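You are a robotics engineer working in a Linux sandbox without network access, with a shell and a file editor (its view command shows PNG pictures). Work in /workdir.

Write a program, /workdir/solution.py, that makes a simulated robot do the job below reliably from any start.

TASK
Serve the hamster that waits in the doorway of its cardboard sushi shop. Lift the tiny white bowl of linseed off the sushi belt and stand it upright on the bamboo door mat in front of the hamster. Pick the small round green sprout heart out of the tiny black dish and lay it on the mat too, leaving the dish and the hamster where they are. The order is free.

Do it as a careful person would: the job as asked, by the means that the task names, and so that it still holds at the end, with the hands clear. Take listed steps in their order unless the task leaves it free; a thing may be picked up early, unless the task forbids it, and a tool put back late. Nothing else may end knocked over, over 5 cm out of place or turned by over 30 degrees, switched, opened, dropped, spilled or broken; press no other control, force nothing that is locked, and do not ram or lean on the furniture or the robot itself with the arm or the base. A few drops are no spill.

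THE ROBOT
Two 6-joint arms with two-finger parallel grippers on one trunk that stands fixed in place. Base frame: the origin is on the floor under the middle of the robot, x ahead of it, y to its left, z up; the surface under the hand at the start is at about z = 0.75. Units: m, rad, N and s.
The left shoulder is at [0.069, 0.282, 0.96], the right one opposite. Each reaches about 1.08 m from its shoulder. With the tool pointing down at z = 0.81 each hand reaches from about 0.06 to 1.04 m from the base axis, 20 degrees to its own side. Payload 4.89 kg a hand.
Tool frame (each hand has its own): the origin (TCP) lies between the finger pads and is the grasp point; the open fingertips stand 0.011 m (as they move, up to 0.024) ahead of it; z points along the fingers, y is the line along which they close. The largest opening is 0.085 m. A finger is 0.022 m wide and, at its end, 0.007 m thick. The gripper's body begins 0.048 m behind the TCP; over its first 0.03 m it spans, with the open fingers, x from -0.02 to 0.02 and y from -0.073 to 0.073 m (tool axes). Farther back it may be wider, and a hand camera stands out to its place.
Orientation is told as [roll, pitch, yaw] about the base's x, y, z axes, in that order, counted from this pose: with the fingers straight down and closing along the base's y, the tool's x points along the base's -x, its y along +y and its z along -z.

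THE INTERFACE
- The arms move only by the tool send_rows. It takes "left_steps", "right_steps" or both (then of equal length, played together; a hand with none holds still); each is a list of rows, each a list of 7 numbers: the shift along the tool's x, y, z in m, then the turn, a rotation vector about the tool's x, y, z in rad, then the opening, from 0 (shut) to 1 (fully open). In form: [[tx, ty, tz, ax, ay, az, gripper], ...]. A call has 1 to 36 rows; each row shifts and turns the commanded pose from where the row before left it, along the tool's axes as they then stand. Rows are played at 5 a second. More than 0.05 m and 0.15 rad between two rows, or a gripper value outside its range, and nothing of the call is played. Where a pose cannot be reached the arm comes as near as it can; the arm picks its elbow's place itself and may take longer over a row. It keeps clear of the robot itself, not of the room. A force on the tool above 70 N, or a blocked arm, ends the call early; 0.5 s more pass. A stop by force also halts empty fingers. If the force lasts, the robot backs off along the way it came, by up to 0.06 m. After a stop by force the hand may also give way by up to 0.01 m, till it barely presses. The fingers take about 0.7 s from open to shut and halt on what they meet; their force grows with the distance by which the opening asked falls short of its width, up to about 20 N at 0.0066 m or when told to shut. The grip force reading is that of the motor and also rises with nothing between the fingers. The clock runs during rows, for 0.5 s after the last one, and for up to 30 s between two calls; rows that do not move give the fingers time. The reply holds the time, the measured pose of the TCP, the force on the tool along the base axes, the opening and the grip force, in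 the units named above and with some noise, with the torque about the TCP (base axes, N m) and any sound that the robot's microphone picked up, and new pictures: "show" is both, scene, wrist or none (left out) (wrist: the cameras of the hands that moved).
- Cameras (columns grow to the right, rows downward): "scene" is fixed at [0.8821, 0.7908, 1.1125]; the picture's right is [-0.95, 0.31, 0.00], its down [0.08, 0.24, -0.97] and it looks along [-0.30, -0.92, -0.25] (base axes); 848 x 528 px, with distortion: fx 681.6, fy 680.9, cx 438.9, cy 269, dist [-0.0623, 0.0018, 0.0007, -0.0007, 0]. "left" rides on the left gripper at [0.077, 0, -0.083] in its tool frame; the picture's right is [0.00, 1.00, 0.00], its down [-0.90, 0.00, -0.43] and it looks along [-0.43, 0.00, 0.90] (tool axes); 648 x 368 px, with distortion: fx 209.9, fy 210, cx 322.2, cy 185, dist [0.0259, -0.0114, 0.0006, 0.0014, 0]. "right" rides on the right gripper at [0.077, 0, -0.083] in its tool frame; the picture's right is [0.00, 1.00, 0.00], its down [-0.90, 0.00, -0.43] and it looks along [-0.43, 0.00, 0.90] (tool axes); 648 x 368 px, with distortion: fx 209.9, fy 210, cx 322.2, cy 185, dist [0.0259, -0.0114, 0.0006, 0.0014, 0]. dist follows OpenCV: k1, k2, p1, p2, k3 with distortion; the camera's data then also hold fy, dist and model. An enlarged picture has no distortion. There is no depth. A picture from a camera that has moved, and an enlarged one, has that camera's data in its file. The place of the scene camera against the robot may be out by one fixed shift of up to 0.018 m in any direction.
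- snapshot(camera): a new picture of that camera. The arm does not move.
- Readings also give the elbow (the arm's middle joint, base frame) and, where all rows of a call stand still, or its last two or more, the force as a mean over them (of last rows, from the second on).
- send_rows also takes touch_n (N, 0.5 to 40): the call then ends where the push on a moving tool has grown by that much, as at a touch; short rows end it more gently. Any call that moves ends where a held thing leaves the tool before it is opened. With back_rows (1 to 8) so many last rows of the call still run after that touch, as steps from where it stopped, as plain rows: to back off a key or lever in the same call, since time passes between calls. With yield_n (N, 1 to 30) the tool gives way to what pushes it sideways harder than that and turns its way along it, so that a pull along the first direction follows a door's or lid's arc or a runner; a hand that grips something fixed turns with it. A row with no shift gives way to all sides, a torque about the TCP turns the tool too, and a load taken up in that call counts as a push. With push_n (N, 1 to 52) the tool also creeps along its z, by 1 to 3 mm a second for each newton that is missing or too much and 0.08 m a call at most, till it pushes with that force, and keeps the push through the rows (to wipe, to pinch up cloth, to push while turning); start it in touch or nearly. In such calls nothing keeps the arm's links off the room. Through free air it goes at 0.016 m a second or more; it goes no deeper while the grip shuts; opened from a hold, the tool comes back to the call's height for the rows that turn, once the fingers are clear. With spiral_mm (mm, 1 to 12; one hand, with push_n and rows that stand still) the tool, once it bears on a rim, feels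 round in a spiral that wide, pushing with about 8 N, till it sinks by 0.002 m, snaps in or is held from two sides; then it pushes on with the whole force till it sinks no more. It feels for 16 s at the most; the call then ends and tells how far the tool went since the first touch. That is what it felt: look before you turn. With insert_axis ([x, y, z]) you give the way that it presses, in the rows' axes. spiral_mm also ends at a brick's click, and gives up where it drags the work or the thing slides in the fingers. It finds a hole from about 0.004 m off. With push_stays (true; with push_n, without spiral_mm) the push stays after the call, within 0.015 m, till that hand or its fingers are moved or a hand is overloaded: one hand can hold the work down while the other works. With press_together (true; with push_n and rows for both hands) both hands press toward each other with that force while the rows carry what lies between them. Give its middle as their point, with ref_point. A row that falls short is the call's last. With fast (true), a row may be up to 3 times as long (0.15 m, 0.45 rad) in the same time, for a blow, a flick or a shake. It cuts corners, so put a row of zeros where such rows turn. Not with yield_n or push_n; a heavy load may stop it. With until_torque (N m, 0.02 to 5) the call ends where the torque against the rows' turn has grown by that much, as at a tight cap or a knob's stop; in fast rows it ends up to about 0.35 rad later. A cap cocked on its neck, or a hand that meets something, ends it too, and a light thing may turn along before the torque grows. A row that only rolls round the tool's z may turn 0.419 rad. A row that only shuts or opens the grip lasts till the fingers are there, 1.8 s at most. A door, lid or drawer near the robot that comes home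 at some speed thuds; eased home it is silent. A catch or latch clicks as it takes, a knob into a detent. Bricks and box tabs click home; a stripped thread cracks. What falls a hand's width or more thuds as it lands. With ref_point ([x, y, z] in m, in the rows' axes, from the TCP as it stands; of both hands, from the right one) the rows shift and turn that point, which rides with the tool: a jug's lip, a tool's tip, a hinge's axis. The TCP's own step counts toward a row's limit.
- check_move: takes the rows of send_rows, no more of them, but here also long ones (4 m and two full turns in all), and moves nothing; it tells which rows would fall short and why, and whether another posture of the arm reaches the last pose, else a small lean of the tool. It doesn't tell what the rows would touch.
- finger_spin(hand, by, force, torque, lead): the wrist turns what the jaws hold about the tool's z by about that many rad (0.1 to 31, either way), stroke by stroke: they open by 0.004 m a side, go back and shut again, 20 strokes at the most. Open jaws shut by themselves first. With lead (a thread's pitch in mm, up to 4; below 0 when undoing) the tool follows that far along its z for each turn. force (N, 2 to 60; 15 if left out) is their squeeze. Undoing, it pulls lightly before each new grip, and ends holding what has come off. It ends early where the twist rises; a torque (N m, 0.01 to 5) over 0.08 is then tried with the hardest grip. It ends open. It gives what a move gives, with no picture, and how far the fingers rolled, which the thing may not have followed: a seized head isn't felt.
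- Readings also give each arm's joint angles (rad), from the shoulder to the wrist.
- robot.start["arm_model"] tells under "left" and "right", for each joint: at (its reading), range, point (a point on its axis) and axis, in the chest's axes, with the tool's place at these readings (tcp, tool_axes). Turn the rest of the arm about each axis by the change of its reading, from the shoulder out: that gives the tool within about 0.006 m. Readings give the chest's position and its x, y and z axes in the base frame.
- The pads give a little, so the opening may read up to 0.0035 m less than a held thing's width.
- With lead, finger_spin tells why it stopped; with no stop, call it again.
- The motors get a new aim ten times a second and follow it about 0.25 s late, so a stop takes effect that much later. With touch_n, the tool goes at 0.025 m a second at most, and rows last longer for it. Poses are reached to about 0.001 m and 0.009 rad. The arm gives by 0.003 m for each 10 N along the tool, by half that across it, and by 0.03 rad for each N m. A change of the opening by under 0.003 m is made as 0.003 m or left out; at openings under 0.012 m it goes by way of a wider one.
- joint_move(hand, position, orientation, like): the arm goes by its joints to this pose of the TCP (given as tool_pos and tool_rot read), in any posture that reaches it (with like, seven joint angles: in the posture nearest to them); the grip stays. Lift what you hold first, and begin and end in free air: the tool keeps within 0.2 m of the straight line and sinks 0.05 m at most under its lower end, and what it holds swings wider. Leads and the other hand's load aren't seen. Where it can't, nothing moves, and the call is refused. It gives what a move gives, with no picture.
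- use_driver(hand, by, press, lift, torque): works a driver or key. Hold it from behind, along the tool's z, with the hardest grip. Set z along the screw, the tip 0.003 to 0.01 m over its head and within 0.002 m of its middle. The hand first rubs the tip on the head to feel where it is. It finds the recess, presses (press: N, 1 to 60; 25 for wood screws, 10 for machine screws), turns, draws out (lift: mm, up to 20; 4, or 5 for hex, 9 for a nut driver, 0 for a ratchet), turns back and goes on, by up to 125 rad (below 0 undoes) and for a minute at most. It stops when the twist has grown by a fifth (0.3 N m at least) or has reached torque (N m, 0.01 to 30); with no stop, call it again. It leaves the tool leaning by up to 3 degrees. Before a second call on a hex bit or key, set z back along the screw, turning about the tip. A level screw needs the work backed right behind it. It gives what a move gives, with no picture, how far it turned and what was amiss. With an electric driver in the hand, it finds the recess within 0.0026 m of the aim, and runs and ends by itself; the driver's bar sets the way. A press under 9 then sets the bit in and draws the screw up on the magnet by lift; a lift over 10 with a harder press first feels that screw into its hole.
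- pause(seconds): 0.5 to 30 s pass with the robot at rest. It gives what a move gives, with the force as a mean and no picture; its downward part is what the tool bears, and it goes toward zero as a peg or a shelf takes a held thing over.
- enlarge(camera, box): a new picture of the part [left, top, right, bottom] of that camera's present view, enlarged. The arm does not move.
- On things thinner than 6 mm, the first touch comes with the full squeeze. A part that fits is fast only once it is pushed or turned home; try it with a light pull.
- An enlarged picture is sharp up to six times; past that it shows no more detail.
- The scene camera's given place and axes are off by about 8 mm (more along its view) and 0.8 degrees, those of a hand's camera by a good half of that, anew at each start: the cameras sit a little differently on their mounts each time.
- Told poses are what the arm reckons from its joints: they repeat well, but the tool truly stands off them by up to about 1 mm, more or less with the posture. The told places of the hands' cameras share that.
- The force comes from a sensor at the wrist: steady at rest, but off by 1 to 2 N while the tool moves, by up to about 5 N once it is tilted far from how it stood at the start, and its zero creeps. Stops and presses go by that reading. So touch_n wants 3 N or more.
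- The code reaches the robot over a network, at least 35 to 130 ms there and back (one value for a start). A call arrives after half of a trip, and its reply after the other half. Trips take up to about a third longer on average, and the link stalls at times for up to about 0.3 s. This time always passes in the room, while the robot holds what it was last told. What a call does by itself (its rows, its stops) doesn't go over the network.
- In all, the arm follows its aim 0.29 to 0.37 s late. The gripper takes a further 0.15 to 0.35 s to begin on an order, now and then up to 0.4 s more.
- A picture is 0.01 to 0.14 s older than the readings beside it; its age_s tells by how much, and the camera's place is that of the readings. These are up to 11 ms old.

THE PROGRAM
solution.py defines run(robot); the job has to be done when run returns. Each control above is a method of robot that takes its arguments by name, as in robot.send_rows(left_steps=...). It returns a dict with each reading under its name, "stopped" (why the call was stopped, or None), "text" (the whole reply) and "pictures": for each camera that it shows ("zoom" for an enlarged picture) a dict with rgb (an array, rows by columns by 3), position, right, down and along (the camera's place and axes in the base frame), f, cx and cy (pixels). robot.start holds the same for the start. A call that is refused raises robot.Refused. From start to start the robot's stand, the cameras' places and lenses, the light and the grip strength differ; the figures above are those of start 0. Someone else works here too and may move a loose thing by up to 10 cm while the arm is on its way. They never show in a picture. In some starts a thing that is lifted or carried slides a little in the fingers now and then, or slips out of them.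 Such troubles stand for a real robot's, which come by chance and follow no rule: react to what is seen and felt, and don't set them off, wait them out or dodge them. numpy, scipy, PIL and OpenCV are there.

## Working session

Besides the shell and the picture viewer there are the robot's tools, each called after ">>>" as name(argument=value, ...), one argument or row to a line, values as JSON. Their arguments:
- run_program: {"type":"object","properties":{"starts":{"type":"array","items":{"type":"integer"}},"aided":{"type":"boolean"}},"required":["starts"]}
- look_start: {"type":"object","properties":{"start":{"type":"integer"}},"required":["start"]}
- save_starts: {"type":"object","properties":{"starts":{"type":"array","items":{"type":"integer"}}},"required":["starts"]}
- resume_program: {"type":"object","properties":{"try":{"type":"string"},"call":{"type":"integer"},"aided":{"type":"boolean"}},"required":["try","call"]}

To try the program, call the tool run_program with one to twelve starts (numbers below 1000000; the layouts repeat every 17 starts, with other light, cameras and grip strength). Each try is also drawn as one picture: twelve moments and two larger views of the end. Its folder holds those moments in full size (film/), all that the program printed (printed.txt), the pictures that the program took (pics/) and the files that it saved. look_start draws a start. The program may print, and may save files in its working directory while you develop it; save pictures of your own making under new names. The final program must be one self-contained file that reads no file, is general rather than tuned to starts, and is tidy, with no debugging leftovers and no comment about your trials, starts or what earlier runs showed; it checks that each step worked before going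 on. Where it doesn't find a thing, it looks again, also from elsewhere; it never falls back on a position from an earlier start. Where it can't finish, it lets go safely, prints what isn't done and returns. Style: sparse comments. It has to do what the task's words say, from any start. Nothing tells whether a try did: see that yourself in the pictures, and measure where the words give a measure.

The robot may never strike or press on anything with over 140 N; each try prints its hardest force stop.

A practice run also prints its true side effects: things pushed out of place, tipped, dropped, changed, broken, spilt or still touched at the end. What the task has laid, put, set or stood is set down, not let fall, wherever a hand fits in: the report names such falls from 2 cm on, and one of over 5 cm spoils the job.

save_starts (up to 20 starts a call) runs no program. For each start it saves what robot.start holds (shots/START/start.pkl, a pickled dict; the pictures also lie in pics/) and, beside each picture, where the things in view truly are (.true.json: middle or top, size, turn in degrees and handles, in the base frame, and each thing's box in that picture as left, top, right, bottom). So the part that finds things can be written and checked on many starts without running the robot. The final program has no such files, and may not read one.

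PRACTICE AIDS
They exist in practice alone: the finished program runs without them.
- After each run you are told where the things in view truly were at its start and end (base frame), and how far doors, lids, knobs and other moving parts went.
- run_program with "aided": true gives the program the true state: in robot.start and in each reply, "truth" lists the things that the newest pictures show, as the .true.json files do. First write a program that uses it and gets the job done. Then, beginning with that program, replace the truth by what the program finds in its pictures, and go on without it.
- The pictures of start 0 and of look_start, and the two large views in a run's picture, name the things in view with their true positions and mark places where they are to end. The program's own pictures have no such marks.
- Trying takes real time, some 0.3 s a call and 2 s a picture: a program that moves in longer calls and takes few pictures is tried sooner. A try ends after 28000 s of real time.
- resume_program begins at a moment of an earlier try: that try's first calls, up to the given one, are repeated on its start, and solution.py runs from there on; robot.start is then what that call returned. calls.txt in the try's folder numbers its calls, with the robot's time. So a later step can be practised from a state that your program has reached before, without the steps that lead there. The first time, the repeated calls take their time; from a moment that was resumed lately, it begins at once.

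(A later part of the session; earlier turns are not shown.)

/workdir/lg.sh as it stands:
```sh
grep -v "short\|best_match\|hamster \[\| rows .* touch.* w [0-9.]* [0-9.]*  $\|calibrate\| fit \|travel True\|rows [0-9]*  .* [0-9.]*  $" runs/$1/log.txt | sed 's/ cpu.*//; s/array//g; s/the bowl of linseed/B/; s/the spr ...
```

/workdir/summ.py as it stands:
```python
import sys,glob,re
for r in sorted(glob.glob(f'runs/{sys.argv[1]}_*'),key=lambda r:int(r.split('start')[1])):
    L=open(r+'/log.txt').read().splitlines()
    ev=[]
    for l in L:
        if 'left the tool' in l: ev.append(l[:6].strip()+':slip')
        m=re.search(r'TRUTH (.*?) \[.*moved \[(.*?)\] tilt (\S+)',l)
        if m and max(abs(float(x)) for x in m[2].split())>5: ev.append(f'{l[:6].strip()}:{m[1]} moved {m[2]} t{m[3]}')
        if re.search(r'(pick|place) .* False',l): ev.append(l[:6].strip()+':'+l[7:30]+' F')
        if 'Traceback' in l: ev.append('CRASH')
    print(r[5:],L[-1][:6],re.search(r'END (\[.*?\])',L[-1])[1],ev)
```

>>> run_program(
  starts=[24,25,26,27,28,29,30,31,32,33,34,35],
  aided=true,
)

```text
start 24: the program ran to its end; ended at 133 s after 160 calls; force stops 0; side effects: none; picture: runs/017_start24/film.png
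truly, at the start (base frame, m): mini bowl middle [0.739, 0.338, 0.813], turned -90.0 degrees; bamboo door mat top [0.92, 0.034, 0.758], turned -90.0 degrees; sprout heart middle [0.808, 0.059, 0.809], turned -90.0 degrees; direction lever middle [0.604, -0.19, 0.814], turned to -24.0 degrees (shut -24.0, open 24.0); lap reset button middle [0.664, -0.216, 0.814], slid to -0.0 (shut 0.0, open 0.002); speed dial middle [0.612, -0.137, 0.802], turned to 0.0 degrees (shut -120.0, open 120.0); belt switch middle [0.612, -0.082, 0.798], turned to -11.0 degrees (shut -11.0, open 11.0); lantern switch middle [0.612, -0.23, 0.798], turned to -11.0 degrees (shut -11.0, open 11.0); dusting brush middle [0.78, -0.148, 0.831], turned -91.0 degrees; carrot cube middle [0.584, 0.447, 0.765], turned -93.0 degrees; mini sushi roll middle [0.612, 0.469, 0.765], turned -114.0 degrees; mini sushi roll middle [0.583, 0.482, 0.765], turned -69.0 degrees; carrot cube middle [0.612, 0.44, 0.765], turned -109.0 degrees; egg mini sushi middle [0.613, 0.501, 0.765], turned -96.0 degrees; broccoli floret middle [0.637, 0.445, 0.766], turned -98.0 degrees; egg mini sushi middle [0.583, 0.514, 0.765], turned -105.0 degrees
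truly, at the end (base frame, m): mini bowl middle [0.922, 0.066, 0.765], turned -86.0 degrees; bamboo door mat top [0.92, 0.035, 0.758], turned -90.0 degrees; sprout heart middle [0.923, 0.02, 0.764], turned -112.0 degrees; bamboo blind middle [0.962, 0.039, 0.845], turned to -0.0 degrees (shut 0.0, open 185.0); black mini dish middle [0.812, 0.065, 0.804], turned -74.0 degrees; red mini plate middle [0.796, 0.105, 0.808], turned -84.0 degrees; cardboard mini stool middle [0.862, 0.148, 0.773], turned -65.0 degrees; hamster figure middle [0.984, 0.049, 0.779], turned -90.0 degrees; bamboo door mat middle [0.936, 0.035, 0.757], turned -90.0 degrees; mini gourd ornament middle [0.745, 0.14, 0.819], turned -90.0 degrees; mini pagoda ornament middle [0.744, 0.169, 0.82], turned -95.0 degrees; mini bonsai ornament middle [0.748, 0.197, 0.818], turned -96.0 degrees; red mini plate middle [0.697, 0.121, 0.808], turned -82.0 degrees; mini cask ornament middle [0.745, 0.226, 0.815], turned -102.0 degrees; white mini plate middle [0.698, 0.185, 0.808], turned -90.0 degrees; sand bath tin middle [1.068, 0.105, 0.773], turned -90.0 degrees
truly, parts that move: direction lever turns from -24 (shut) to 24 (open) degrees: -24 at the start, -24 to -24 on the way, -24 at the end; lap reset button slides from 0 (shut) to 2 (open) mm: -0 at the start, -0 to -0 on the way, -0 at the end; speed dial turns from -120 (shut) to 120 (open) degrees: 0 at the start, 0 to 0 on the way, 0 at the end; belt switch turns from -11 (shut) to 11 (open) degrees: -11 at the start, -11 to -11 on the way, -11 at the end; lantern switch turns from -11 (shut) to 11 (open) degrees: -11 at the start, -11 to -11 on the way, -11 at the end; bamboo blind turns from 0 (shut) to 185 (open) degrees: -0 at the start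, -0 to -0 on the way, -0 at the end
Done: the bowl of linseed is on the mat.
Done: the sprout heart is on the mat.

start 25: the program ran to its end; ended at 142 s after 174 calls; force stops 0; side effects: none; picture: runs/017_start25/film.png
truly, at the start (base frame, m): mini bowl middle [0.789, 0.338, 0.813], turned -90.0 degrees; bamboo door mat top [0.97, 0.034, 0.758], turned -90.0 degrees; sprout heart middle [0.858, 0.059, 0.809], turned -90.0 degrees; speed dial middle [0.662, -0.137, 0.802], turned to 0.0 degrees (shut -120.0, open 120.0); belt switch middle [0.662, -0.082, 0.798], turned to -11.0 degrees (shut -11.0, open 11.0); direction lever middle [0.654, -0.19, 0.814], turned to -24.0 degrees (shut -24.0, open 24.0); lap reset button middle [0.714, -0.216, 0.814], slid to -0.0 (shut 0.0, open 0.002); lantern switch middle [0.662, -0.23, 0.798], turned to -11.0 degrees (shut -11.0, open 11.0); dusting brush middle [0.83, -0.148, 0.831], turned -91.0 degrees; brush pot middle [0.83, -0.13, 0.793], turned -90.0 degrees; carrot cube middle [0.634, 0.447, 0.765], turned -93.0 degrees; mini sushi roll middle [0.633, 0.482, 0.765], turned -69.0 degrees; carrot cube middle [0.662, 0.44, 0.765], turned -109.0 degrees; mini sushi roll middle [0.662, 0.469, 0.765], turned -114.0 degrees; egg mini sushi middle [0.633, 0.514, 0.765], turned -105.0 degrees; egg mini sushi middle [0.663, 0.501, 0.765], turned -96.0 degrees
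truly, at the end (base frame, m): mini bowl middle [0.971, 0.064, 0.765], turned -97.0 degrees; bamboo door mat top [0.97, 0.034, 0.758], turned -90.0 degrees; sprout heart middle [0.97, 0.01, 0.764], turned -111.0 degrees; bamboo blind middle [1.012, 0.039, 0.845], turned to -0.0 degrees (shut 0.0, open 185.0); black mini dish middle [0.858, 0.06, 0.804], turned -90.0 degrees; red mini plate middle [0.846, 0.105, 0.808], turned -84.0 degrees; cardboard mini stool middle [0.912, 0.148, 0.773], turned -65.0 degrees; mini gourd ornament middle [0.795, 0.14, 0.819], turned -90.0 degrees; mini pagoda ornament middle [0.794, 0.169, 0.82], turned -95.0 degrees; bamboo door mat middle [0.986, 0.034, 0.757], turned -90.0 degrees; hamster figure middle [1.034, 0.049, 0.779], turned -90.0 degrees; mini bonsai ornament middle [0.798, 0.197, 0.818], turned -96.0 degrees; red mini plate middle [0.747, 0.121, 0.808], turned -82.0 degrees; mini cask ornament middle [0.795, 0.226, 0.815], turned -102.0 degrees; white mini plate middle [0.748, 0.185, 0.808], turned -90.0 degrees; mini teapot ornament middle [0.794, 0.256, 0.818], turned -112.0 degrees
truly, parts that move: speed dial turns from -120 (shut) to 120 (open) degrees: 0 at the start, 0 to 0 on the way, 0 at the end; belt switch turns from -11 (shut) to 11 (open) degrees: -11 at the start, -11 to -11 on the way, -11 at the end; direction lever turns from -24 (shut) to 24 (open) degrees: -24 at the start, -24 to -24 on the way, -24 at the end; lap reset button slides from 0 (shut) to 2 (open) mm: -0 at the start, -0 to -0 on the way, -0 at the end; lantern switch turns from -11 (shut) to 11 (open) degrees: -11 at the start, -11 to -11 on the way, -11 at the end; bamboo blind turns from 0 (shut) to 185 (open) degrees: -0 at the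 start, -0 to -0 on the way, -0 at the end
Done: the bowl of linseed is on the mat.
Done: the sprout heart is on the mat.

start 26: the program ran to its end; ended at 133 s after 163 calls; force stops 0; side effects: none; picture: runs/017_start26/film.png
truly, at the start (base frame, m): mini bowl middle [0.739, 0.288, 0.813], turned -90.0 degrees; bamboo door mat top [0.92, -0.016, 0.758], turned -90.0 degrees; sprout heart middle [0.808, 0.009, 0.809], turned -90.0 degrees; dried chicken shred middle [0.697, 0.216, 0.809], turned -42.0 degrees; chequered mini plate middle [0.697, 0.216, 0.808], turned -70.0 degrees; direction lever middle [0.604, -0.24, 0.814], turned to -24.0 degrees (shut -24.0, open 24.0); cardboard mini stool middle [0.636, 0.204, 0.77], turned -88.0 degrees; speed dial middle [0.612, -0.187, 0.802], turned to 0.0 degrees (shut -120.0, open 120.0); lap reset button middle [0.664, -0.266, 0.814], slid to -0.0 (shut 0.0, open 0.002); white mini plate middle [0.698, 0.135, 0.808], turned -90.0 degrees; belt switch middle [0.612, -0.132, 0.798], turned to -11.0 degrees (shut -11.0, open 11.0); mini teapot ornament middle [0.744, 0.206, 0.818], turned -112.0 degrees; white mini saucer middle [0.656, 0.175, 0.757], turned -90.0 degrees; lantern switch middle [0.612, -0.28, 0.798], turned to -11.0 degrees (shut -11.0, open 11.0); mini cask ornament middle [0.745, 0.176, 0.815], turned -102.0 degrees; carrot cube middle [0.584, 0.397, 0.765], turned -93.0 degrees
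truly, at the end (base frame, m): mini bowl middle [0.922, 0.016, 0.765], turned -96.0 degrees; bamboo door mat top [0.92, -0.016, 0.758], turned -90.0 degrees; sprout heart middle [0.92, -0.034, 0.764], turned -114.0 degrees; bamboo blind middle [0.962, -0.011, 0.845], turned to -0.0 degrees (shut 0.0, open 185.0); black mini dish middle [0.808, 0.01, 0.804], turned -90.0 degrees; red mini plate middle [0.796, 0.055, 0.808], turned -84.0 degrees; cardboard mini stool middle [0.862, 0.098, 0.773], turned -65.0 degrees; hamster figure middle [0.984, -0.001, 0.779], turned -90.0 degrees; bamboo door mat middle [0.936, -0.016, 0.757], turned -90.0 degrees; mini gourd ornament middle [0.745, 0.09, 0.819], turned -90.0 degrees; cress sprig middle [0.806, 0.163, 0.807], turned -25.0 degrees; mini pagoda ornament middle [0.744, 0.119, 0.82], turned -95.0 degrees; mini bonsai ornament middle [0.748, 0.147, 0.818], turned -96.0 degrees; red mini plate middle [0.697, 0.071, 0.808], turned -82.0 degrees; mini cask ornament middle [0.745, 0.176, 0.815], turned -102.0 degrees; sand bath tin middle [1.068, 0.055, 0.773], turned -90.0 degrees
truly, parts that move: direction lever turns from -24 (shut) to 24 (open) degrees: -24 at the start, -24 to -24 on the way, -24 at the end; speed dial turns from -120 (shut) to 120 (open) degrees: 0 at the start, 0 to 0 on the way, 0 at the end; lap reset button slides from 0 (shut) to 2 (open) mm: -0 at the start, -0 to -0 on the way, -0 at the end; belt switch turns from -11 (shut) to 11 (open) degrees: -11 at the start, -11 to -11 on the way, -11 at the end; lantern switch turns from -11 (shut) to 11 (open) degrees: -11 at the start, -11 to -11 on the way, -11 at the end; bamboo blind turns from 0 (shut) to 185 (open) degrees: -0 at the start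, -0 to -0 on the way, -0 at the end
Done: the bowl of linseed is on the mat.
Done: the sprout heart is on the mat.

start 27: the program ran to its end; ended at 491 s after 482 calls; force stops 0; side effects: none; picture: runs/017_start27/film.png
truly, at the start (base frame, m): mini bowl middle [0.739, 0.338, 0.813], turned -90.0 degrees; bamboo door mat top [0.92, 0.034, 0.758], turned -90.0 degrees; sprout heart middle [0.808, 0.059, 0.809], turned -90.0 degrees; direction lever middle [0.604, -0.19, 0.814], turned to -24.0 degrees (shut -24.0, open 24.0); speed dial middle [0.612, -0.137, 0.802], turned to 0.0 degrees (shut -120.0, open 120.0); belt switch middle [0.612, -0.082, 0.798], turned to -11.0 degrees (shut -11.0, open 11.0); lantern switch middle [0.612, -0.23, 0.798], turned to -11.0 degrees (shut -11.0, open 11.0); lap reset button middle [0.664, -0.216, 0.814], slid to -0.0 (shut 0.0, open 0.002); carrot cube middle [0.584, 0.447, 0.765], turned -93.0 degrees; carrot cube middle [0.612, 0.44, 0.765], turned -109.0 degrees; mini sushi roll middle [0.583, 0.482, 0.765], turned -69.0 degrees; mini sushi roll middle [0.612, 0.469, 0.765], turned -114.0 degrees; broccoli floret middle [0.637, 0.445, 0.766], turned -98.0 degrees; egg mini sushi middle [0.613, 0.501, 0.765], turned -96.0 degrees; egg mini sushi middle [0.583, 0.514, 0.765], turned -105.0 degrees; cucumber slice middle [0.638, 0.48, 0.762], turned -111.0 degrees
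truly, at the end (base frame, m): mini bowl middle [0.922, 0.067, 0.765], turned -95.0 degrees; bamboo door mat top [0.92, 0.034, 0.758], turned -90.0 degrees; sprout heart middle [0.92, 0.021, 0.764], turned 18.0 degrees; bamboo blind middle [0.962, 0.039, 0.845], turned to -0.0 degrees (shut 0.0, open 185.0); black mini dish middle [0.808, 0.06, 0.804], turned -90.0 degrees; red mini plate middle [0.796, 0.105, 0.808], turned -84.0 degrees; cardboard mini stool middle [0.862, 0.148, 0.773], turned -65.0 degrees; hamster figure middle [0.984, 0.049, 0.779], turned -90.0 degrees; bamboo door mat middle [0.936, 0.034, 0.757], turned -90.0 degrees; mini gourd ornament middle [0.745, 0.14, 0.819], turned -90.0 degrees; cress sprig middle [0.806, 0.213, 0.807], turned -25.0 degrees; mini pagoda ornament middle [0.744, 0.169, 0.82], turned -95.0 degrees; mini bonsai ornament middle [0.748, 0.197, 0.818], turned -96.0 degrees; red mini plate middle [0.697, 0.121, 0.808], turned -82.0 degrees; mini cask ornament middle [0.745, 0.226, 0.815], turned -102.0 degrees; sand bath tin middle [1.068, 0.105, 0.773], turned -90.0 degrees
truly, parts that move: direction lever turns from -24 (shut) to 24 (open) degrees: -24 at the start, -24 to -24 on the way, -24 at the end; speed dial turns from -120 (shut) to 120 (open) degrees: 0 at the start, 0 to 0 on the way, 0 at the end; belt switch turns from -11 (shut) to 11 (open) degrees: -11 at the start, -11 to -11 on the way, -11 at the end; lantern switch turns from -11 (shut) to 11 (open) degrees: -11 at the start, -11 to -11 on the way, -11 at the end; lap reset button slides from 0 (shut) to 2 (open) mm: -0 at the start, -0 to -0 on the way, -0 at the end; bamboo blind turns from 0 (shut) to 185 (open) degrees: -0 at the start, -0 to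 -0 on the way, -0 at the end
Done: the bowl of linseed is on the mat.
Done: the sprout heart is on the mat.

start 28: the program ran to its end; ended at 130 s after 165 calls; force stops 0; side effects: none; picture: runs/017_start28/film.png
truly, at the start (base frame, m): mini bowl middle [0.789, 0.338, 0.813], turned -90.0 degrees; bamboo door mat top [0.97, 0.034, 0.758], turned -90.0 degrees; sprout heart middle [0.858, 0.059, 0.809], turned -90.0 degrees; carrot cube middle [0.634, 0.447, 0.765], turned -93.0 degrees; carrot cube middle [0.662, 0.44, 0.765], turned -109.0 degrees; mini sushi roll middle [0.633, 0.482, 0.765], turned -69.0 degrees; mini sushi roll middle [0.662, 0.469, 0.765], turned -114.0 degrees; broccoli floret middle [0.687, 0.445, 0.766], turned -98.0 degrees; egg mini sushi middle [0.633, 0.514, 0.765], turned -105.0 degrees; dried chicken shred middle [0.747, 0.266, 0.809], turned -42.0 degrees; egg mini sushi middle [0.663, 0.501, 0.765], turned -96.0 degrees; chequered mini plate middle [0.747, 0.266, 0.808], turned -70.0 degrees; food tray middle [0.662, 0.492, 0.761], turned -90.0 degrees; cardboard mini stool middle [0.686, 0.254, 0.77], turned -88.0 degrees; cucumber slice middle [0.688, 0.48, 0.762], turned -111.0 degrees; direction lever middle [0.654, -0.19, 0.814], turned to -24.0 degrees (shut -24.0, open 24.0)
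truly, at the end (base frame, m): mini bowl middle [0.972, 0.064, 0.765], turned -87.0 degrees; bamboo door mat top [0.97, 0.034, 0.758], turned -90.0 degrees; sprout heart middle [0.972, 0.019, 0.764], turned -99.0 degrees; bamboo blind middle [1.012, 0.039, 0.845], turned to -0.0 degrees (shut 0.0, open 185.0); red mini plate middle [0.846, 0.105, 0.808], turned -84.0 degrees; black mini dish middle [0.858, 0.06, 0.804], turned -90.0 degrees; cardboard mini stool middle [0.912, 0.148, 0.773], turned -65.0 degrees; mini gourd ornament middle [0.795, 0.14, 0.819], turned -90.0 degrees; mini pagoda ornament middle [0.794, 0.169, 0.82], turned -95.0 degrees; hamster figure middle [1.034, 0.049, 0.779], turned -90.0 degrees; mini bonsai ornament middle [0.798, 0.197, 0.818], turned -96.0 degrees; bamboo door mat middle [0.986, 0.034, 0.757], turned -90.0 degrees; mini cask ornament middle [0.795, 0.226, 0.815], turned -102.0 degrees; red mini plate middle [0.747, 0.121, 0.808], turned -82.0 degrees; mini teapot ornament middle [0.794, 0.256, 0.818], turned -112.0 degrees; white mini plate middle [0.748, 0.185, 0.808], turned -90.0 degrees
truly, parts that move: direction lever turns from -24 (shut) to 24 (open) degrees: -24 at the start, -24 to -24 on the way, -24 at the end; bamboo blind turns from 0 (shut) to 185 (open) degrees: -0 at the start, -0 to -0 on the way, -0 at the end
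Done: the bowl of linseed is on the mat.
Done: the sprout heart is on the mat.

start 29: the program ran to its end; ended at 141 s after 159 calls; force stops 0; side effects: none; picture: runs/017_start29/film.png
truly, at the start (base frame, m): mini bowl middle [0.739, 0.338, 0.813], turned -90.0 degrees; bamboo door mat top [0.92, 0.034, 0.758], turned -90.0 degrees; sprout heart middle [0.808, 0.059, 0.809], turned -90.0 degrees; direction lever middle [0.604, -0.19, 0.814], turned to -24.0 degrees (shut -24.0, open 24.0); speed dial middle [0.612, -0.137, 0.802], turned to 0.0 degrees (shut -120.0, open 120.0); mini sushi roll middle [0.612, 0.469, 0.765], turned -114.0 degrees; carrot cube middle [0.584, 0.447, 0.765], turned -93.0 degrees; carrot cube middle [0.612, 0.44, 0.765], turned -109.0 degrees; mini sushi roll middle [0.583, 0.482, 0.765], turned -69.0 degrees; belt switch middle [0.612, -0.082, 0.798], turned to -11.0 degrees (shut -11.0, open 11.0); broccoli floret middle [0.637, 0.445, 0.766], turned -98.0 degrees; egg mini sushi middle [0.613, 0.501, 0.765], turned -96.0 degrees; lap reset button middle [0.664, -0.216, 0.814], slid to -0.0 (shut 0.0, open 0.002); cucumber slice middle [0.638, 0.48, 0.762], turned -111.0 degrees; egg mini sushi middle [0.583, 0.514, 0.765], turned -105.0 degrees; broccoli floret middle [0.642, 0.51, 0.766], turned -89.0 degrees
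truly, at the end (base frame, m): mini bowl middle [0.923, 0.066, 0.765], turned -86.0 degrees; bamboo door mat top [0.92, 0.033, 0.758], turned -90.0 degrees; sprout heart middle [0.92, 0.015, 0.764], turned -113.0 degrees; bamboo blind middle [0.962, 0.039, 0.845], turned to -0.0 degrees (shut 0.0, open 185.0); black mini dish middle [0.808, 0.06, 0.804], turned -90.0 degrees; red mini plate middle [0.796, 0.105, 0.808], turned -84.0 degrees; cardboard mini stool middle [0.862, 0.148, 0.773], turned -65.0 degrees; hamster figure middle [0.984, 0.049, 0.779], turned -90.0 degrees; bamboo door mat middle [0.935, 0.033, 0.757], turned -90.0 degrees; mini gourd ornament middle [0.745, 0.14, 0.819], turned -90.0 degrees; mini pagoda ornament middle [0.744, 0.169, 0.82], turned -95.0 degrees; mini bonsai ornament middle [0.748, 0.197, 0.818], turned -96.0 degrees; red mini plate middle [0.697, 0.121, 0.808], turned -82.0 degrees; mini cask ornament middle [0.745, 0.226, 0.815], turned -102.0 degrees; sand bath tin middle [1.068, 0.105, 0.773], turned -90.0 degrees; white mini plate middle [0.698, 0.185, 0.808], turned -90.0 degrees
truly, parts that move: direction lever turns from -24 (shut) to 24 (open) degrees: -24 at the start, -24 to -24 on the way, -24 at the end; speed dial turns from -120 (shut) to 120 (open) degrees: 0 at the start, 0 to 0 on the way, 0 at the end; belt switch turns from -11 (shut) to 11 (open) degrees: -11 at the start, -11 to -11 on the way, -11 at the end; lap reset button slides from 0 (shut) to 2 (open) mm: -0 at the start, -0 to -0 on the way, -0 at the end; bamboo blind turns from 0 (shut) to 185 (open) degrees: -0 at the start, -0 to -0 on the way, -0 at the end
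Done: the bowl of linseed is on the mat.
Done: the sprout heart is on the mat.

start 30: the program ran to its end; ended at 152 s after 174 calls; force stops 0; side effects: none; picture: runs/017_start30/film.png
truly, at the start (base frame, m): mini bowl middle [0.789, 0.338, 0.813], turned -90.0 degrees; bamboo door mat top [0.97, 0.034, 0.758], turned -90.0 degrees; sprout heart middle [0.858, 0.059, 0.809], turned -90.0 degrees; speed dial middle [0.662, -0.137, 0.802], turned to 0.0 degrees (shut -120.0, open 120.0); direction lever middle [0.654, -0.19, 0.814], turned to -24.0 degrees (shut -24.0, open 24.0); belt switch middle [0.662, -0.082, 0.798], turned to -11.0 degrees (shut -11.0, open 11.0); lantern switch middle [0.662, -0.23, 0.798], turned to -11.0 degrees (shut -11.0, open 11.0); lap reset button middle [0.714, -0.216, 0.814], slid to -0.0 (shut 0.0, open 0.002); dried chicken shred middle [0.747, 0.266, 0.809], turned -42.0 degrees; chequered mini plate middle [0.747, 0.266, 0.808], turned -70.0 degrees; carrot cube middle [0.634, 0.447, 0.765], turned -93.0 degrees; carrot cube middle [0.662, 0.44, 0.765], turned -109.0 degrees; broccoli floret middle [0.687, 0.445, 0.766], turned -98.0 degrees; mini sushi roll middle [0.662, 0.469, 0.765], turned -114.0 degrees; dusting brush middle [0.83, -0.148, 0.831], turned -91.0 degrees; mini sushi roll middle [0.633, 0.482, 0.765], turned -69.0 degrees
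truly, at the end (base frame, m): mini bowl middle [0.972, 0.066, 0.765], turned -97.0 degrees; bamboo door mat top [0.97, 0.034, 0.758], turned -90.0 degrees; sprout heart middle [0.971, 0.015, 0.764], turned -113.0 degrees; bamboo blind middle [1.012, 0.039, 0.845], turned to -0.0 degrees (shut 0.0, open 185.0); black mini dish middle [0.858, 0.06, 0.804], turned -90.0 degrees; red mini plate middle [0.846, 0.105, 0.808], turned -84.0 degrees; cardboard mini stool middle [0.912, 0.148, 0.773], turned -65.0 degrees; mini gourd ornament middle [0.795, 0.14, 0.819], turned -90.0 degrees; mini pagoda ornament middle [0.794, 0.169, 0.82], turned -95.0 degrees; cress sprig middle [0.856, 0.213, 0.807], turned -25.0 degrees; bamboo door mat middle [0.985, 0.034, 0.757], turned -90.0 degrees; hamster figure middle [1.034, 0.049, 0.779], turned -90.0 degrees; mini bonsai ornament middle [0.798, 0.197, 0.818], turned -96.0 degrees; red mini plate middle [0.747, 0.121, 0.808], turned -82.0 degrees; mini cask ornament middle [0.795, 0.226, 0.815], turned -102.0 degrees; white mini plate middle [0.748, 0.185, 0.808], turned -90.0 degrees
truly, parts that move: speed dial turns from -120 (shut) to 120 (open) degrees: 0 at the start, 0 to 0 on the way, 0 at the end; direction lever turns from -24 (shut) to 24 (open) degrees: -24 at the start, -24 to -24 on the way, -24 at the end; belt switch turns from -11 (shut) to 11 (open) degrees: -11 at the start, -11 to -11 on the way, -11 at the end; lantern switch turns from -11 (shut) to 11 (open) degrees: -11 at the start, -11 to -11 on the way, -11 at the end; lap reset button slides from 0 (shut) to 2 (open) mm: -0 at the start, -0 to -0 on the way, -0 at the end; bamboo blind turns from 0 (shut) to 185 (open) degrees: -0 at the start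, -0 to -0 on the way, -0 at the end
Done: the bowl of linseed is on the mat.
Done: the sprout heart is on the mat.

start 31: the program ran to its end; ended at 140 s after 168 calls; force stops 0; side effects: none; picture: runs/017_start31/film.png
truly, at the start (base frame, m): mini bowl middle [0.789, 0.338, 0.813], turned -90.0 degrees; bamboo door mat top [0.97, 0.034, 0.758], turned -90.0 degrees; sprout heart middle [0.858, 0.059, 0.809], turned -90.0 degrees; dried chicken shred middle [0.747, 0.266, 0.809], turned -42.0 degrees; chequered mini plate middle [0.747, 0.266, 0.808], turned -70.0 degrees; belt switch middle [0.662, -0.082, 0.798], turned to -11.0 degrees (shut -11.0, open 11.0); speed dial middle [0.662, -0.137, 0.802], turned to 0.0 degrees (shut -120.0, open 120.0); direction lever middle [0.654, -0.19, 0.814], turned to -24.0 degrees (shut -24.0, open 24.0); carrot cube middle [0.662, 0.44, 0.765], turned -109.0 degrees; carrot cube middle [0.634, 0.447, 0.765], turned -93.0 degrees; broccoli floret middle [0.687, 0.445, 0.766], turned -98.0 degrees; cardboard mini stool middle [0.686, 0.254, 0.77], turned -88.0 degrees; mini teapot ornament middle [0.794, 0.256, 0.818], turned -112.0 degrees; mini sushi roll middle [0.662, 0.469, 0.765], turned -114.0 degrees; mini sushi roll middle [0.633, 0.482, 0.765], turned -69.0 degrees; mini cask ornament middle [0.795, 0.226, 0.815], turned -102.0 degrees
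truly, at the end (base frame, m): mini bowl middle [0.972, 0.066, 0.765], turned -95.0 degrees; bamboo door mat top [0.97, 0.034, 0.758], turned -90.0 degrees; sprout heart middle [0.971, 0.021, 0.764], turned -98.0 degrees; bamboo blind middle [1.012, 0.039, 0.845], turned to -0.0 degrees (shut 0.0, open 185.0); black mini dish middle [0.858, 0.06, 0.804], turned -90.0 degrees; red mini plate middle [0.846, 0.105, 0.808], turned -84.0 degrees; cardboard mini stool middle [0.912, 0.148, 0.773], turned -65.0 degrees; mini gourd ornament middle [0.795, 0.14, 0.819], turned -90.0 degrees; mini pagoda ornament middle [0.794, 0.169, 0.82], turned -95.0 degrees; bamboo door mat middle [0.986, 0.034, 0.757], turned -90.0 degrees; hamster figure middle [1.034, 0.049, 0.779], turned -90.0 degrees; mini bonsai ornament middle [0.798, 0.197, 0.818], turned -96.0 degrees; red mini plate middle [0.747, 0.121, 0.808], turned -82.0 degrees; mini cask ornament middle [0.795, 0.226, 0.815], turned -102.0 degrees; white mini plate middle [0.748, 0.185, 0.808], turned -90.0 degrees; mini teapot ornament middle [0.794, 0.256, 0.818], turned -112.0 degrees
truly, parts that move: belt switch turns from -11 (shut) to 11 (open) degrees: -11 at the start, -11 to -11 on the way, -11 at the end; speed dial turns from -120 (shut) to 120 (open) degrees: 0 at the start, 0 to 0 on the way, 0 at the end; direction lever turns from -24 (shut) to 24 (open) degrees: -24 at the start, -24 to -24 on the way, -24 at the end; bamboo blind turns from 0 (shut) to 185 (open) degrees: -0 at the start, -0 to -0 on the way, -0 at the end
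Done: the bowl of linseed is on the mat.
Done: the sprout heart is on the mat.

start 32: the program ran to its end; ended at 137 s after 172 calls; force stops 0; side effects: none; picture: runs/017_start32/film.png
truly, at the start (base frame, m): mini bowl middle [0.789, 0.338, 0.813], turned -90.0 degrees; bamboo door mat top [0.97, 0.034, 0.758], turned -90.0 degrees; sprout heart middle [0.858, 0.059, 0.809], turned -90.0 degrees; direction lever middle [0.654, -0.19, 0.814], turned to -24.0 degrees (shut -24.0, open 24.0); speed dial middle [0.662, -0.137, 0.802], turned to 0.0 degrees (shut -120.0, open 120.0); lantern switch middle [0.662, -0.23, 0.798], turned to -11.0 degrees (shut -11.0, open 11.0); lap reset button middle [0.714, -0.216, 0.814], slid to -0.0 (shut 0.0, open 0.002); belt switch middle [0.662, -0.082, 0.798], turned to -11.0 degrees (shut -11.0, open 11.0); water dish middle [0.65, -0.32, 0.765], turned -90.0 degrees; dusting brush middle [0.83, -0.148, 0.831], turned -91.0 degrees; carrot cube middle [0.634, 0.447, 0.765], turned -93.0 degrees; brush pot middle [0.83, -0.13, 0.793], turned -90.0 degrees; carrot cube middle [0.662, 0.44, 0.765], turned -109.0 degrees; mini sushi roll middle [0.633, 0.482, 0.765], turned -69.0 degrees; cardboard mini stool middle [0.686, 0.254, 0.77], turned -88.0 degrees; dried chicken shred middle [0.747, 0.266, 0.809], turned -42.0 degrees
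truly, at the end (base frame, m): mini bowl middle [0.974, 0.065, 0.765], turned -83.0 degrees; bamboo door mat top [0.97, 0.035, 0.758], turned -90.0 degrees; sprout heart middle [0.972, 0.014, 0.764], turned -114.0 degrees; bamboo blind middle [1.012, 0.039, 0.845], turned to -0.0 degrees (shut 0.0, open 185.0); black mini dish middle [0.859, 0.06, 0.804], turned -90.0 degrees; red mini plate middle [0.846, 0.105, 0.808], turned -84.0 degrees; cardboard mini stool middle [0.912, 0.148, 0.773], turned -65.0 degrees; mini gourd ornament middle [0.795, 0.14, 0.819], turned -90.0 degrees; mini pagoda ornament middle [0.794, 0.169, 0.82], turned -95.0 degrees; cress sprig middle [0.856, 0.213, 0.807], turned -25.0 degrees; bamboo door mat middle [0.986, 0.035, 0.757], turned -90.0 degrees; hamster figure middle [1.034, 0.049, 0.779], turned -90.0 degrees; mini bonsai ornament middle [0.798, 0.197, 0.818], turned -96.0 degrees; red mini plate middle [0.747, 0.121, 0.808], turned -82.0 degrees; mini cask ornament middle [0.795, 0.226, 0.815], turned -102.0 degrees; white mini plate middle [0.748, 0.185, 0.808], turned -90.0 degrees
truly, parts that move: direction lever turns from -24 (shut) to 24 (open) degrees: -24 at the start, -24 to -24 on the way, -24 at the end; speed dial turns from -120 (shut) to 120 (open) degrees: 0 at the start, 0 to 0 on the way, 0 at the end; lantern switch turns from -11 (shut) to 11 (open) degrees: -11 at the start, -11 to -11 on the way, -11 at the end; lap reset button slides from 0 (shut) to 2 (open) mm: -0 at the start, -0 to -0 on the way, -0 at the end; belt switch turns from -11 (shut) to 11 (open) degrees: -11 at the start, -11 to -11 on the way, -11 at the end; bamboo blind turns from 0 (shut) to 185 (open) degrees: -0 at the start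, -0 to -0 on the way, -0 at the end
Done: the bowl of linseed is on the mat.
Done: the sprout heart is on the mat.

start 33: the program ran to its end; ended at 141 s after 171 calls; force stops 0; side effects: none; picture: runs/017_start33/film.png
truly, at the start (base frame, m): mini bowl middle [0.789, 0.338, 0.813], turned -90.0 degrees; bamboo door mat top [0.97, 0.034, 0.758], turned -90.0 degrees; sprout heart middle [0.858, 0.059, 0.809], turned -90.0 degrees; dried chicken shred middle [0.747, 0.266, 0.809], turned -42.0 degrees; chequered mini plate middle [0.747, 0.266, 0.808], turned -70.0 degrees; direction lever middle [0.654, -0.19, 0.814], turned to -24.0 degrees (shut -24.0, open 24.0); mini teapot ornament middle [0.794, 0.256, 0.818], turned -112.0 degrees; speed dial middle [0.662, -0.137, 0.802], turned to 0.0 degrees (shut -120.0, open 120.0); lantern switch middle [0.662, -0.23, 0.798], turned to -11.0 degrees (shut -11.0, open 11.0); lap reset button middle [0.714, -0.216, 0.814], slid to -0.0 (shut 0.0, open 0.002); mini cask ornament middle [0.795, 0.226, 0.815], turned -102.0 degrees; cardboard mini stool middle [0.686, 0.254, 0.77], turned -88.0 degrees; carrot cube middle [0.662, 0.44, 0.765], turned -109.0 degrees; broccoli floret middle [0.687, 0.445, 0.766], turned -98.0 degrees; white mini plate middle [0.85, 0.302, 0.808], turned -90.0 degrees; belt switch middle [0.662, -0.082, 0.798], turned to -11.0 degrees (shut -11.0, open 11.0)
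truly, at the end (base frame, m): mini bowl middle [0.971, 0.067, 0.765], turned -98.0 degrees; bamboo door mat top [0.969, 0.035, 0.758], turned -90.0 degrees; sprout heart middle [0.971, 0.02, 0.764], turned -101.0 degrees; bamboo blind middle [1.012, 0.039, 0.845], turned to -0.0 degrees (shut 0.0, open 185.0); black mini dish middle [0.859, 0.061, 0.804], turned -89.0 degrees; red mini plate middle [0.846, 0.105, 0.808], turned -84.0 degrees; cardboard mini stool middle [0.912, 0.148, 0.773], turned -65.0 degrees; mini gourd ornament middle [0.795, 0.14, 0.819], turned -90.0 degrees; mini pagoda ornament middle [0.794, 0.169, 0.82], turned -95.0 degrees; cress sprig middle [0.856, 0.213, 0.807], turned -25.0 degrees; bamboo door mat middle [0.985, 0.035, 0.757], turned -90.0 degrees; hamster figure middle [1.034, 0.049, 0.779], turned -90.0 degrees; mini bonsai ornament middle [0.798, 0.197, 0.818], turned -96.0 degrees; red mini plate middle [0.747, 0.121, 0.808], turned -82.0 degrees; mini cask ornament middle [0.795, 0.226, 0.815], turned -102.0 degrees; white mini plate middle [0.748, 0.185, 0.808], turned -90.0 degrees
truly, parts that move: direction lever turns from -24 (shut) to 24 (open) degrees: -24 at the start, -24 to -24 on the way, -24 at the end; speed dial turns from -120 (shut) to 120 (open) degrees: 0 at the start, 0 to 0 on the way, 0 at the end; lantern switch turns from -11 (shut) to 11 (open) degrees: -11 at the start, -11 to -11 on the way, -11 at the end; lap reset button slides from 0 (shut) to 2 (open) mm: -0 at the start, -0 to -0 on the way, -0 at the end; belt switch turns from -11 (shut) to 11 (open) degrees: -11 at the start, -11 to -11 on the way, -11 at the end; bamboo blind turns from 0 (shut) to 185 (open) degrees: -0 at the start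, -0 to -0 on the way, -0 at the end
Done: the bowl of linseed is on the mat.
Done: the sprout heart is on the mat.

start 34: the program ran to its end; ended at 128 s after 163 calls; force stops 0; side effects: none; picture: runs/017_start34/film.png
truly, at the start (base frame, m): mini bowl middle [0.739, 0.288, 0.813], turned -90.0 degrees; bamboo door mat top [0.92, -0.016, 0.758], turned -90.0 degrees; sprout heart middle [0.808, 0.009, 0.809], turned -90.0 degrees; dried chicken shred middle [0.697, 0.216, 0.809], turned -42.0 degrees; chequered mini plate middle [0.697, 0.216, 0.808], turned -70.0 degrees; direction lever middle [0.604, -0.24, 0.814], turned to -24.0 degrees (shut -24.0, open 24.0); speed dial middle [0.612, -0.187, 0.802], turned to 0.0 degrees (shut -120.0, open 120.0); mini teapot ornament middle [0.744, 0.206, 0.818], turned -112.0 degrees; broccoli floret middle [0.637, 0.395, 0.766], turned -98.0 degrees; belt switch middle [0.612, -0.132, 0.798], turned to -11.0 degrees (shut -11.0, open 11.0); carrot cube middle [0.612, 0.39, 0.765], turned -109.0 degrees; white mini plate middle [0.8, 0.252, 0.808], turned -90.0 degrees; lap reset button middle [0.664, -0.266, 0.814], slid to -0.0 (shut 0.0, open 0.002); mini sushi roll middle [0.612, 0.419, 0.765], turned -114.0 degrees; carrot cube middle [0.584, 0.397, 0.765], turned -93.0 degrees; mini cask ornament middle [0.745, 0.176, 0.815], turned -102.0 degrees
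truly, at the end (base frame, m): mini bowl middle [0.922, 0.014, 0.765], turned -96.0 degrees; bamboo door mat top [0.92, -0.016, 0.758], turned -90.0 degrees; sprout heart middle [0.922, -0.031, 0.764], turned -99.0 degrees; bamboo blind middle [0.962, -0.011, 0.845], turned to -0.0 degrees (shut 0.0, open 185.0); black mini dish middle [0.809, 0.011, 0.804], turned -92.0 degrees; red mini plate middle [0.796, 0.055, 0.808], turned -84.0 degrees; cardboard mini stool middle [0.862, 0.098, 0.773], turned -65.0 degrees; hamster figure middle [0.984, -0.001, 0.779], turned -90.0 degrees; bamboo door mat middle [0.936, -0.016, 0.757], turned -90.0 degrees; mini gourd ornament middle [0.745, 0.09, 0.819], turned -90.0 degrees; cress sprig middle [0.806, 0.163, 0.807], turned -25.0 degrees; mini pagoda ornament middle [0.744, 0.119, 0.82], turned -95.0 degrees; mini bonsai ornament middle [0.748, 0.147, 0.818], turned -96.0 degrees; red mini plate middle [0.697, 0.071, 0.808], turned -82.0 degrees; mini cask ornament middle [0.745, 0.176, 0.815], turned -102.0 degrees; sand bath tin middle [1.068, 0.055, 0.773], turned -90.0 degrees
truly, parts that move: direction lever turns from -24 (shut) to 24 (open) degrees: -24 at the start, -24 to -24 on the way, -24 at the end; speed dial turns from -120 (shut) to 120 (open) degrees: 0 at the start, 0 to 0 on the way, 0 at the end; belt switch turns from -11 (shut) to 11 (open) degrees: -11 at the start, -11 to -11 on the way, -11 at the end; lap reset button slides from 0 (shut) to 2 (open) mm: -0 at the start, -0 to -0 on the way, -0 at the end; bamboo blind turns from 0 (shut) to 185 (open) degrees: -0 at the start, -0 to -0 on the way, -0 at the end
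Done: the bowl of linseed is on the mat.
Done: the sprout heart is on the mat.

start 35: the program ran to its end; ended at 146 s after 160 calls; force stops 0; side effects: none; picture: runs/017_start35/film.png
truly, at the start (base frame, m): mini bowl middle [0.739, 0.338, 0.813], turned -90.0 degrees; bamboo door mat top [0.92, 0.034, 0.758], turned -90.0 degrees; sprout heart middle [0.808, 0.059, 0.809], turned -90.0 degrees; belt switch middle [0.612, -0.082, 0.798], turned to -11.0 degrees (shut -11.0, open 11.0); speed dial middle [0.612, -0.137, 0.802], turned to 0.0 degrees (shut -120.0, open 120.0); direction lever middle [0.604, -0.19, 0.814], turned to -24.0 degrees (shut -24.0, open 24.0); carrot cube middle [0.584, 0.447, 0.765], turned -93.0 degrees; carrot cube middle [0.612, 0.44, 0.765], turned -109.0 degrees; mini sushi roll middle [0.583, 0.482, 0.765], turned -69.0 degrees; mini sushi roll middle [0.612, 0.469, 0.765], turned -114.0 degrees; broccoli floret middle [0.637, 0.445, 0.766], turned -98.0 degrees; egg mini sushi middle [0.583, 0.514, 0.765], turned -105.0 degrees; egg mini sushi middle [0.613, 0.501, 0.765], turned -96.0 degrees; cucumber slice middle [0.638, 0.48, 0.762], turned -111.0 degrees; food tray middle [0.612, 0.492, 0.761], turned -90.0 degrees; lap reset button middle [0.664, -0.216, 0.814], slid to -0.0 (shut 0.0, open 0.002)
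truly, at the end (base frame, m): mini bowl middle [0.922, 0.068, 0.765], turned -81.0 degrees; bamboo door mat top [0.92, 0.034, 0.758], turned -90.0 degrees; sprout heart middle [0.92, 0.02, 0.764], turned -98.0 degrees; bamboo blind middle [0.962, 0.039, 0.845], turned to -0.0 degrees (shut 0.0, open 185.0); black mini dish middle [0.808, 0.06, 0.804], turned -90.0 degrees; red mini plate middle [0.796, 0.105, 0.808], turned -84.0 degrees; cardboard mini stool middle [0.862, 0.148, 0.773], turned -65.0 degrees; hamster figure middle [0.984, 0.049, 0.779], turned -90.0 degrees; bamboo door mat middle [0.935, 0.034, 0.757], turned -90.0 degrees; mini gourd ornament middle [0.745, 0.14, 0.819], turned -90.0 degrees; mini pagoda ornament middle [0.744, 0.169, 0.82], turned -95.0 degrees; mini bonsai ornament middle [0.748, 0.197, 0.818], turned -96.0 degrees; red mini plate middle [0.697, 0.121, 0.808], turned -82.0 degrees; mini cask ornament middle [0.745, 0.226, 0.815], turned -102.0 degrees; sand bath tin middle [1.068, 0.105, 0.773], turned -90.0 degrees; white mini plate middle [0.698, 0.185, 0.808], turned -90.0 degrees
truly, parts that move: belt switch turns from -11 (shut) to 11 (open) degrees: -11 at the start, -11 to -11 on the way, -11 at the end; speed dial turns from -120 (shut) to 120 (open) degrees: 0 at the start, 0 to 0 on the way, 0 at the end; direction lever turns from -24 (shut) to 24 (open) degrees: -24 at the start, -24 to -24 on the way, -24 at the end; lap reset button slides from 0 (shut) to 2 (open) mm: -0 at the start, -0 to -0 on the way, -0 at the end; bamboo blind turns from 0 (shut) to 185 (open) degrees: -0 at the start, -0 to -0 on the way, -0 at the end
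Done: the bowl of linseed is on the mat.
Done: the sprout heart is on the mat.
```

```bash
cd /workdir && python summ.py 017
```

```text
017_start24  132.8 [(True, 1), (True, 1)] []
017_start25  141.4 [(True, 1), (True, 1)] []
017_start26  132.8 [(True, 1), (True, 1)] []
017_start27  490.5 [(True, 1), (True, 5)] ['249.9:place the sprout heart  F', '266.5:pick the sprout heart F F', '283.0:pick the sprout heart F F', '444.6:place the sprout heart  F']
017_start28  129.8 [(True, 1), (True, 1)] []
017_start29  140.9 [(True, 1), (True, 1)] []
017_start30  152.1 [(True, 1), (True, 1)] []
017_start31  140.2 [(True, 1), (True, 1)] []
017_start32  136.7 [(True, 1), (True, 1)] []
017_start33  141.2 [(True, 1), (True, 1)] []
017_start34  128.2 [(True, 1), (True, 1)] []
017_start35  145.8 [(True, 1), (True, 1)] []
```

```bash
cd /workdir; grep -v "short\|best_match" runs/017_start24/log.txt | sed -n '/sight the sprout/,/place the sprout/p' | sed 's/ cpu.*//; s/array//g; s/  */ /g' | cut -c1-150; echo; sh lg.sh 017_start27 130 | sed -n '/sight S/,$p' | grep -v "sight B\|seat_pose" | head -40; grep "bowl 2 " runs/017_start27/log.txt | cut -c1-100
```

```text
 94.1 sight the sprout heart True [804.5 60. 808.8] err [-3.5 1. -0.2] served False dish True
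 94.1 grasp_turn (([804.6, 60. , 807.1]), [-0.0, -0.05, -0.12])
 100.7 fit sprout heart 3 q0.89 [805.6 58.5 810.4] err [-2.4 -0.5 1.4]
 100.7 sight the sprout heart True [805.6 58.5 808.8] err [-2.4 -0.5 -0.2] served False dish True
 100.7 grasp_turn (([805.6, 58.5, 807.1]), [-0.0, -0.05, -0.12])
 103.5 fit sprout heart 2 q0.76 [806.2 58.7 808.8] err [-1.8 -0.3 -0.2]
 105.5 rows 6 touch [804.6 58.8 838.9] F [-0.2, -0.1, 0.2] w 0.0232 0.0 
 107.0 rows 4 touch [805.1 58.7 830.7] F [0.1, -0.3, 0.3] w 0.0232 0.1 
 109.1 TRUTH sprout heart [809. 58. 814.] moved [ 1. -2. 5.] tilt 35
 109.1 TRUTH black mini dish [811. 65. 805.] moved [3. 5. 1.] tilt 6
 111.8 rows 5 [805. 58.9 846.7] F [-0.1, -0.5, -0.3] w 0.0123 20.3 
 111.8 pick the sprout heart True offset [ 0. -0.1 -2.4]
 111.8 seat_pose (([916.8, 19.9, 761.6]), [-0.0, -0.33, -0.24])
 117.9 rows 25 [909.3 21.6 806.7] F [-0.5, -0.6, -0.9] w 0.0123 20.5 
 117.9 travel True (([916.8, 19.9, 783.6]), [-0.0, -0.33, -0.24])
 119.0 fit mini bowl 2 q0.83 [920.5 64.5 764.8] err [-0.5 -0.5 -0.2]
 120.5 rows 4 touch [908.2 22. 791.3] F [-0.4, -0.9, -0.4] w 0.0123 20.2 
 122.6 rows 7 touch [909. 21.9 784.5] F [-1.1, -0.7, 2.6] w 0.0116 18.0 
 123.9 TRUTH sprout heart [923. 20. 764.] moved [ 5. 0. -5.] tilt 0
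 125.6 place the sprout heart True [916. 20.1 763.6] err [-7. 0.1 -0.4]
 132.8 sight the sprout heart True [920.6 19.3 763.8] err [-2.4 -0.7 -0.2] served True dish True
 132.8 find_hamster [961.4 44.4 785.8]
 132.8 END [(True, 1), (True, 1)] {'mini bowl': (([922., 66., 765.]), 0), 'sprout heart': (([923., 20., 764.]), 0), 'black mini dish': (([812., 65., 8

 95.2 sight S True [808.4 58.4 809.4] err [ 0.4 -0.6 0.4] served False
 95.2 grasp_turn (([808.5, 58.4, 807.7]), [0.0, -0.05, -0.13])
 101.9 sight S True [808. 60.2 809.4] err [-0. 1.2 0.4] served False
 101.9 grasp_turn (([808.1, 60.2, 807.7]), [0.0, -0.05, -0.13])
 112.2 pick S True offset [ 0.3 0.4 -2.4]
 133.8 travel False (([892.9, -5.5, 923.2]), [0.0, -0.25, 0.0])
 175.1 travel False (([892.9, -5.5, 923.2]), [0.0, -0.25, 0.0])
 216.6 travel False (([892.9, -5.5, 923.2]), [0.0, -0.25, 0.0])
 246.7 rows 7 touch [887.4 113.9 785.2] F [-0.1, 0.4, 1.3] w 0.011 11.8 stopped in row 7 (left hand): the force on the tool change
 249.9 place S False [892.8 114.3 762.4] err [-1.2 0.3 0.4]
 256.8 sight S True [894. 115.1 762.4] err [0. 1.1 0.4] served False
 256.8 grasp_turn (([894.2, 115.1, 759.4]), [0.0, -0.05, -0.5])
 263.6 sight S False [894. 115.1 762.4] err [0. 1.1 0.4] served False
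 263.6 grasp_turn (([894.2, 115.1, 759.4]), [0.0, -0.05, -0.5])
 266.5 reach_round False
 266.5 pick S False offset [ 0.3 0.4 -2.4]
 273.7 sight S True [894. 114.9 762.4] err [-0. 0.9 0.4] served False
 273.7 grasp_turn (([894.1, 114.9, 759.4]), [0.0, -0.05, -0.13])
 279.6 sight S True [895.1 115.3 762.4] err [1.1 1.3 0.4] served False
 279.6 grasp_turn (([895.3, 115.3, 759.4]), [0.0, -0.05, -0.13])
 283.0 reach_round False
 283.0 pick S False offset [ 0.3 0.4 -2.4]
 290.0 sight S True [894. 115. 762.4] err [0. 1. 0.4] served False
 290.0 grasp_turn (([894.1, 114.9, 759.4]), [-0.0, -0.05, -1.0])
 297.1 sight S True [894.9 115.1 762.4] err [0.9 1.1 0.4] served False
 297.1 grasp_turn (([895. , 114.9, 759.4]), [-0.0, -0.05, -1.0])
 308.5 pick S True offset [ 0.5 0.5 -2.9]
 329.8 travel False (([892.9, -5.5, 923.2]), [0.0, -0.25, 0.0])
 371.1 travel False (([892.9, -5.5, 923.2]), [0.0, -0.25, 0.0])
 411.5 travel False (([892.9, -5.5, 923.2]), [0.0, -0.25, 0.0])
 441.6 rows 7 touch [888.3 114.2 783.9] F [-1.6, 0.0, 1.6] w 0.0118 15.4 stopped in row 7 (left hand): the force on the tool chang
 444.6 place S False [893.6 115.1 762.4] err [-1.4 0.1 0.4]
 451.4 sight S True [895.7 115.5 762.4] err [0.7 0.5 0.4] served False
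 451.4 grasp_turn (([895.8, 115.4, 759.4]), [-0.0, -0.05, -1.0])
 458.6 sight S True [895.2 115.4 762.4] err [0.2 0.4 0.4] served False
 458.6 grasp_turn (([895.3, 115.2, 759.4]), [-0.0, -0.05, -1.0])
 470.0 pick S True offset [ 0.2 -0.3 -2.5]
 483.4 place S True [918.1 20.8 765.3] err [-1.9 -0.2 1.3]
 490.5 sight S True [919.4 22.6 764.4] err [-0.6 1.6 0.4] served True
 490.5 END [(True, 1), (True, 5)] {'mini bowl': (([922., 67., 765.]), 0), 'sprout heart': (([920., 21., 764.]), 0), 'black mini di
  53.4 fit    mini bowl 2 q0.79 [740.  338.6 813.4] err [1.  0.6 0.4] cpu0.0
 119.6 fit    mini bowl 2 q0.68 [923.7  68.1 765.4] err [1.7 1.1 0.4] cpu0.0
 160.8 fit    mini bowl 2 q0.66 [924.1  67.8 765.4] err [2.1 0.8 0.4] cpu0.0
 202.3 fit    mini bowl 2 q0.66 [923.8  67.9 765.4] err [1.8 0.9 0.4] cpu0.0
 315.2 fit    mini bowl 2 q0.64 [924.   67.8 765.4] err [2.  0.8 0.4] cpu0.0
 356.8 fit    mini bowl 2 q0.66 [924.   67.9 765.4] err [2.  0.9 0.4] cpu0.0
 397.0 fit    mini bowl 2 q0.66 [923.4  67.7 765.4] err [1.4 0.7 0.4] cpu0.0
 476.7 fit    mini bowl 2 q0.83 [923.2  67.8 765.4] err [1.2 0.8 0.4] cpu0.0
```

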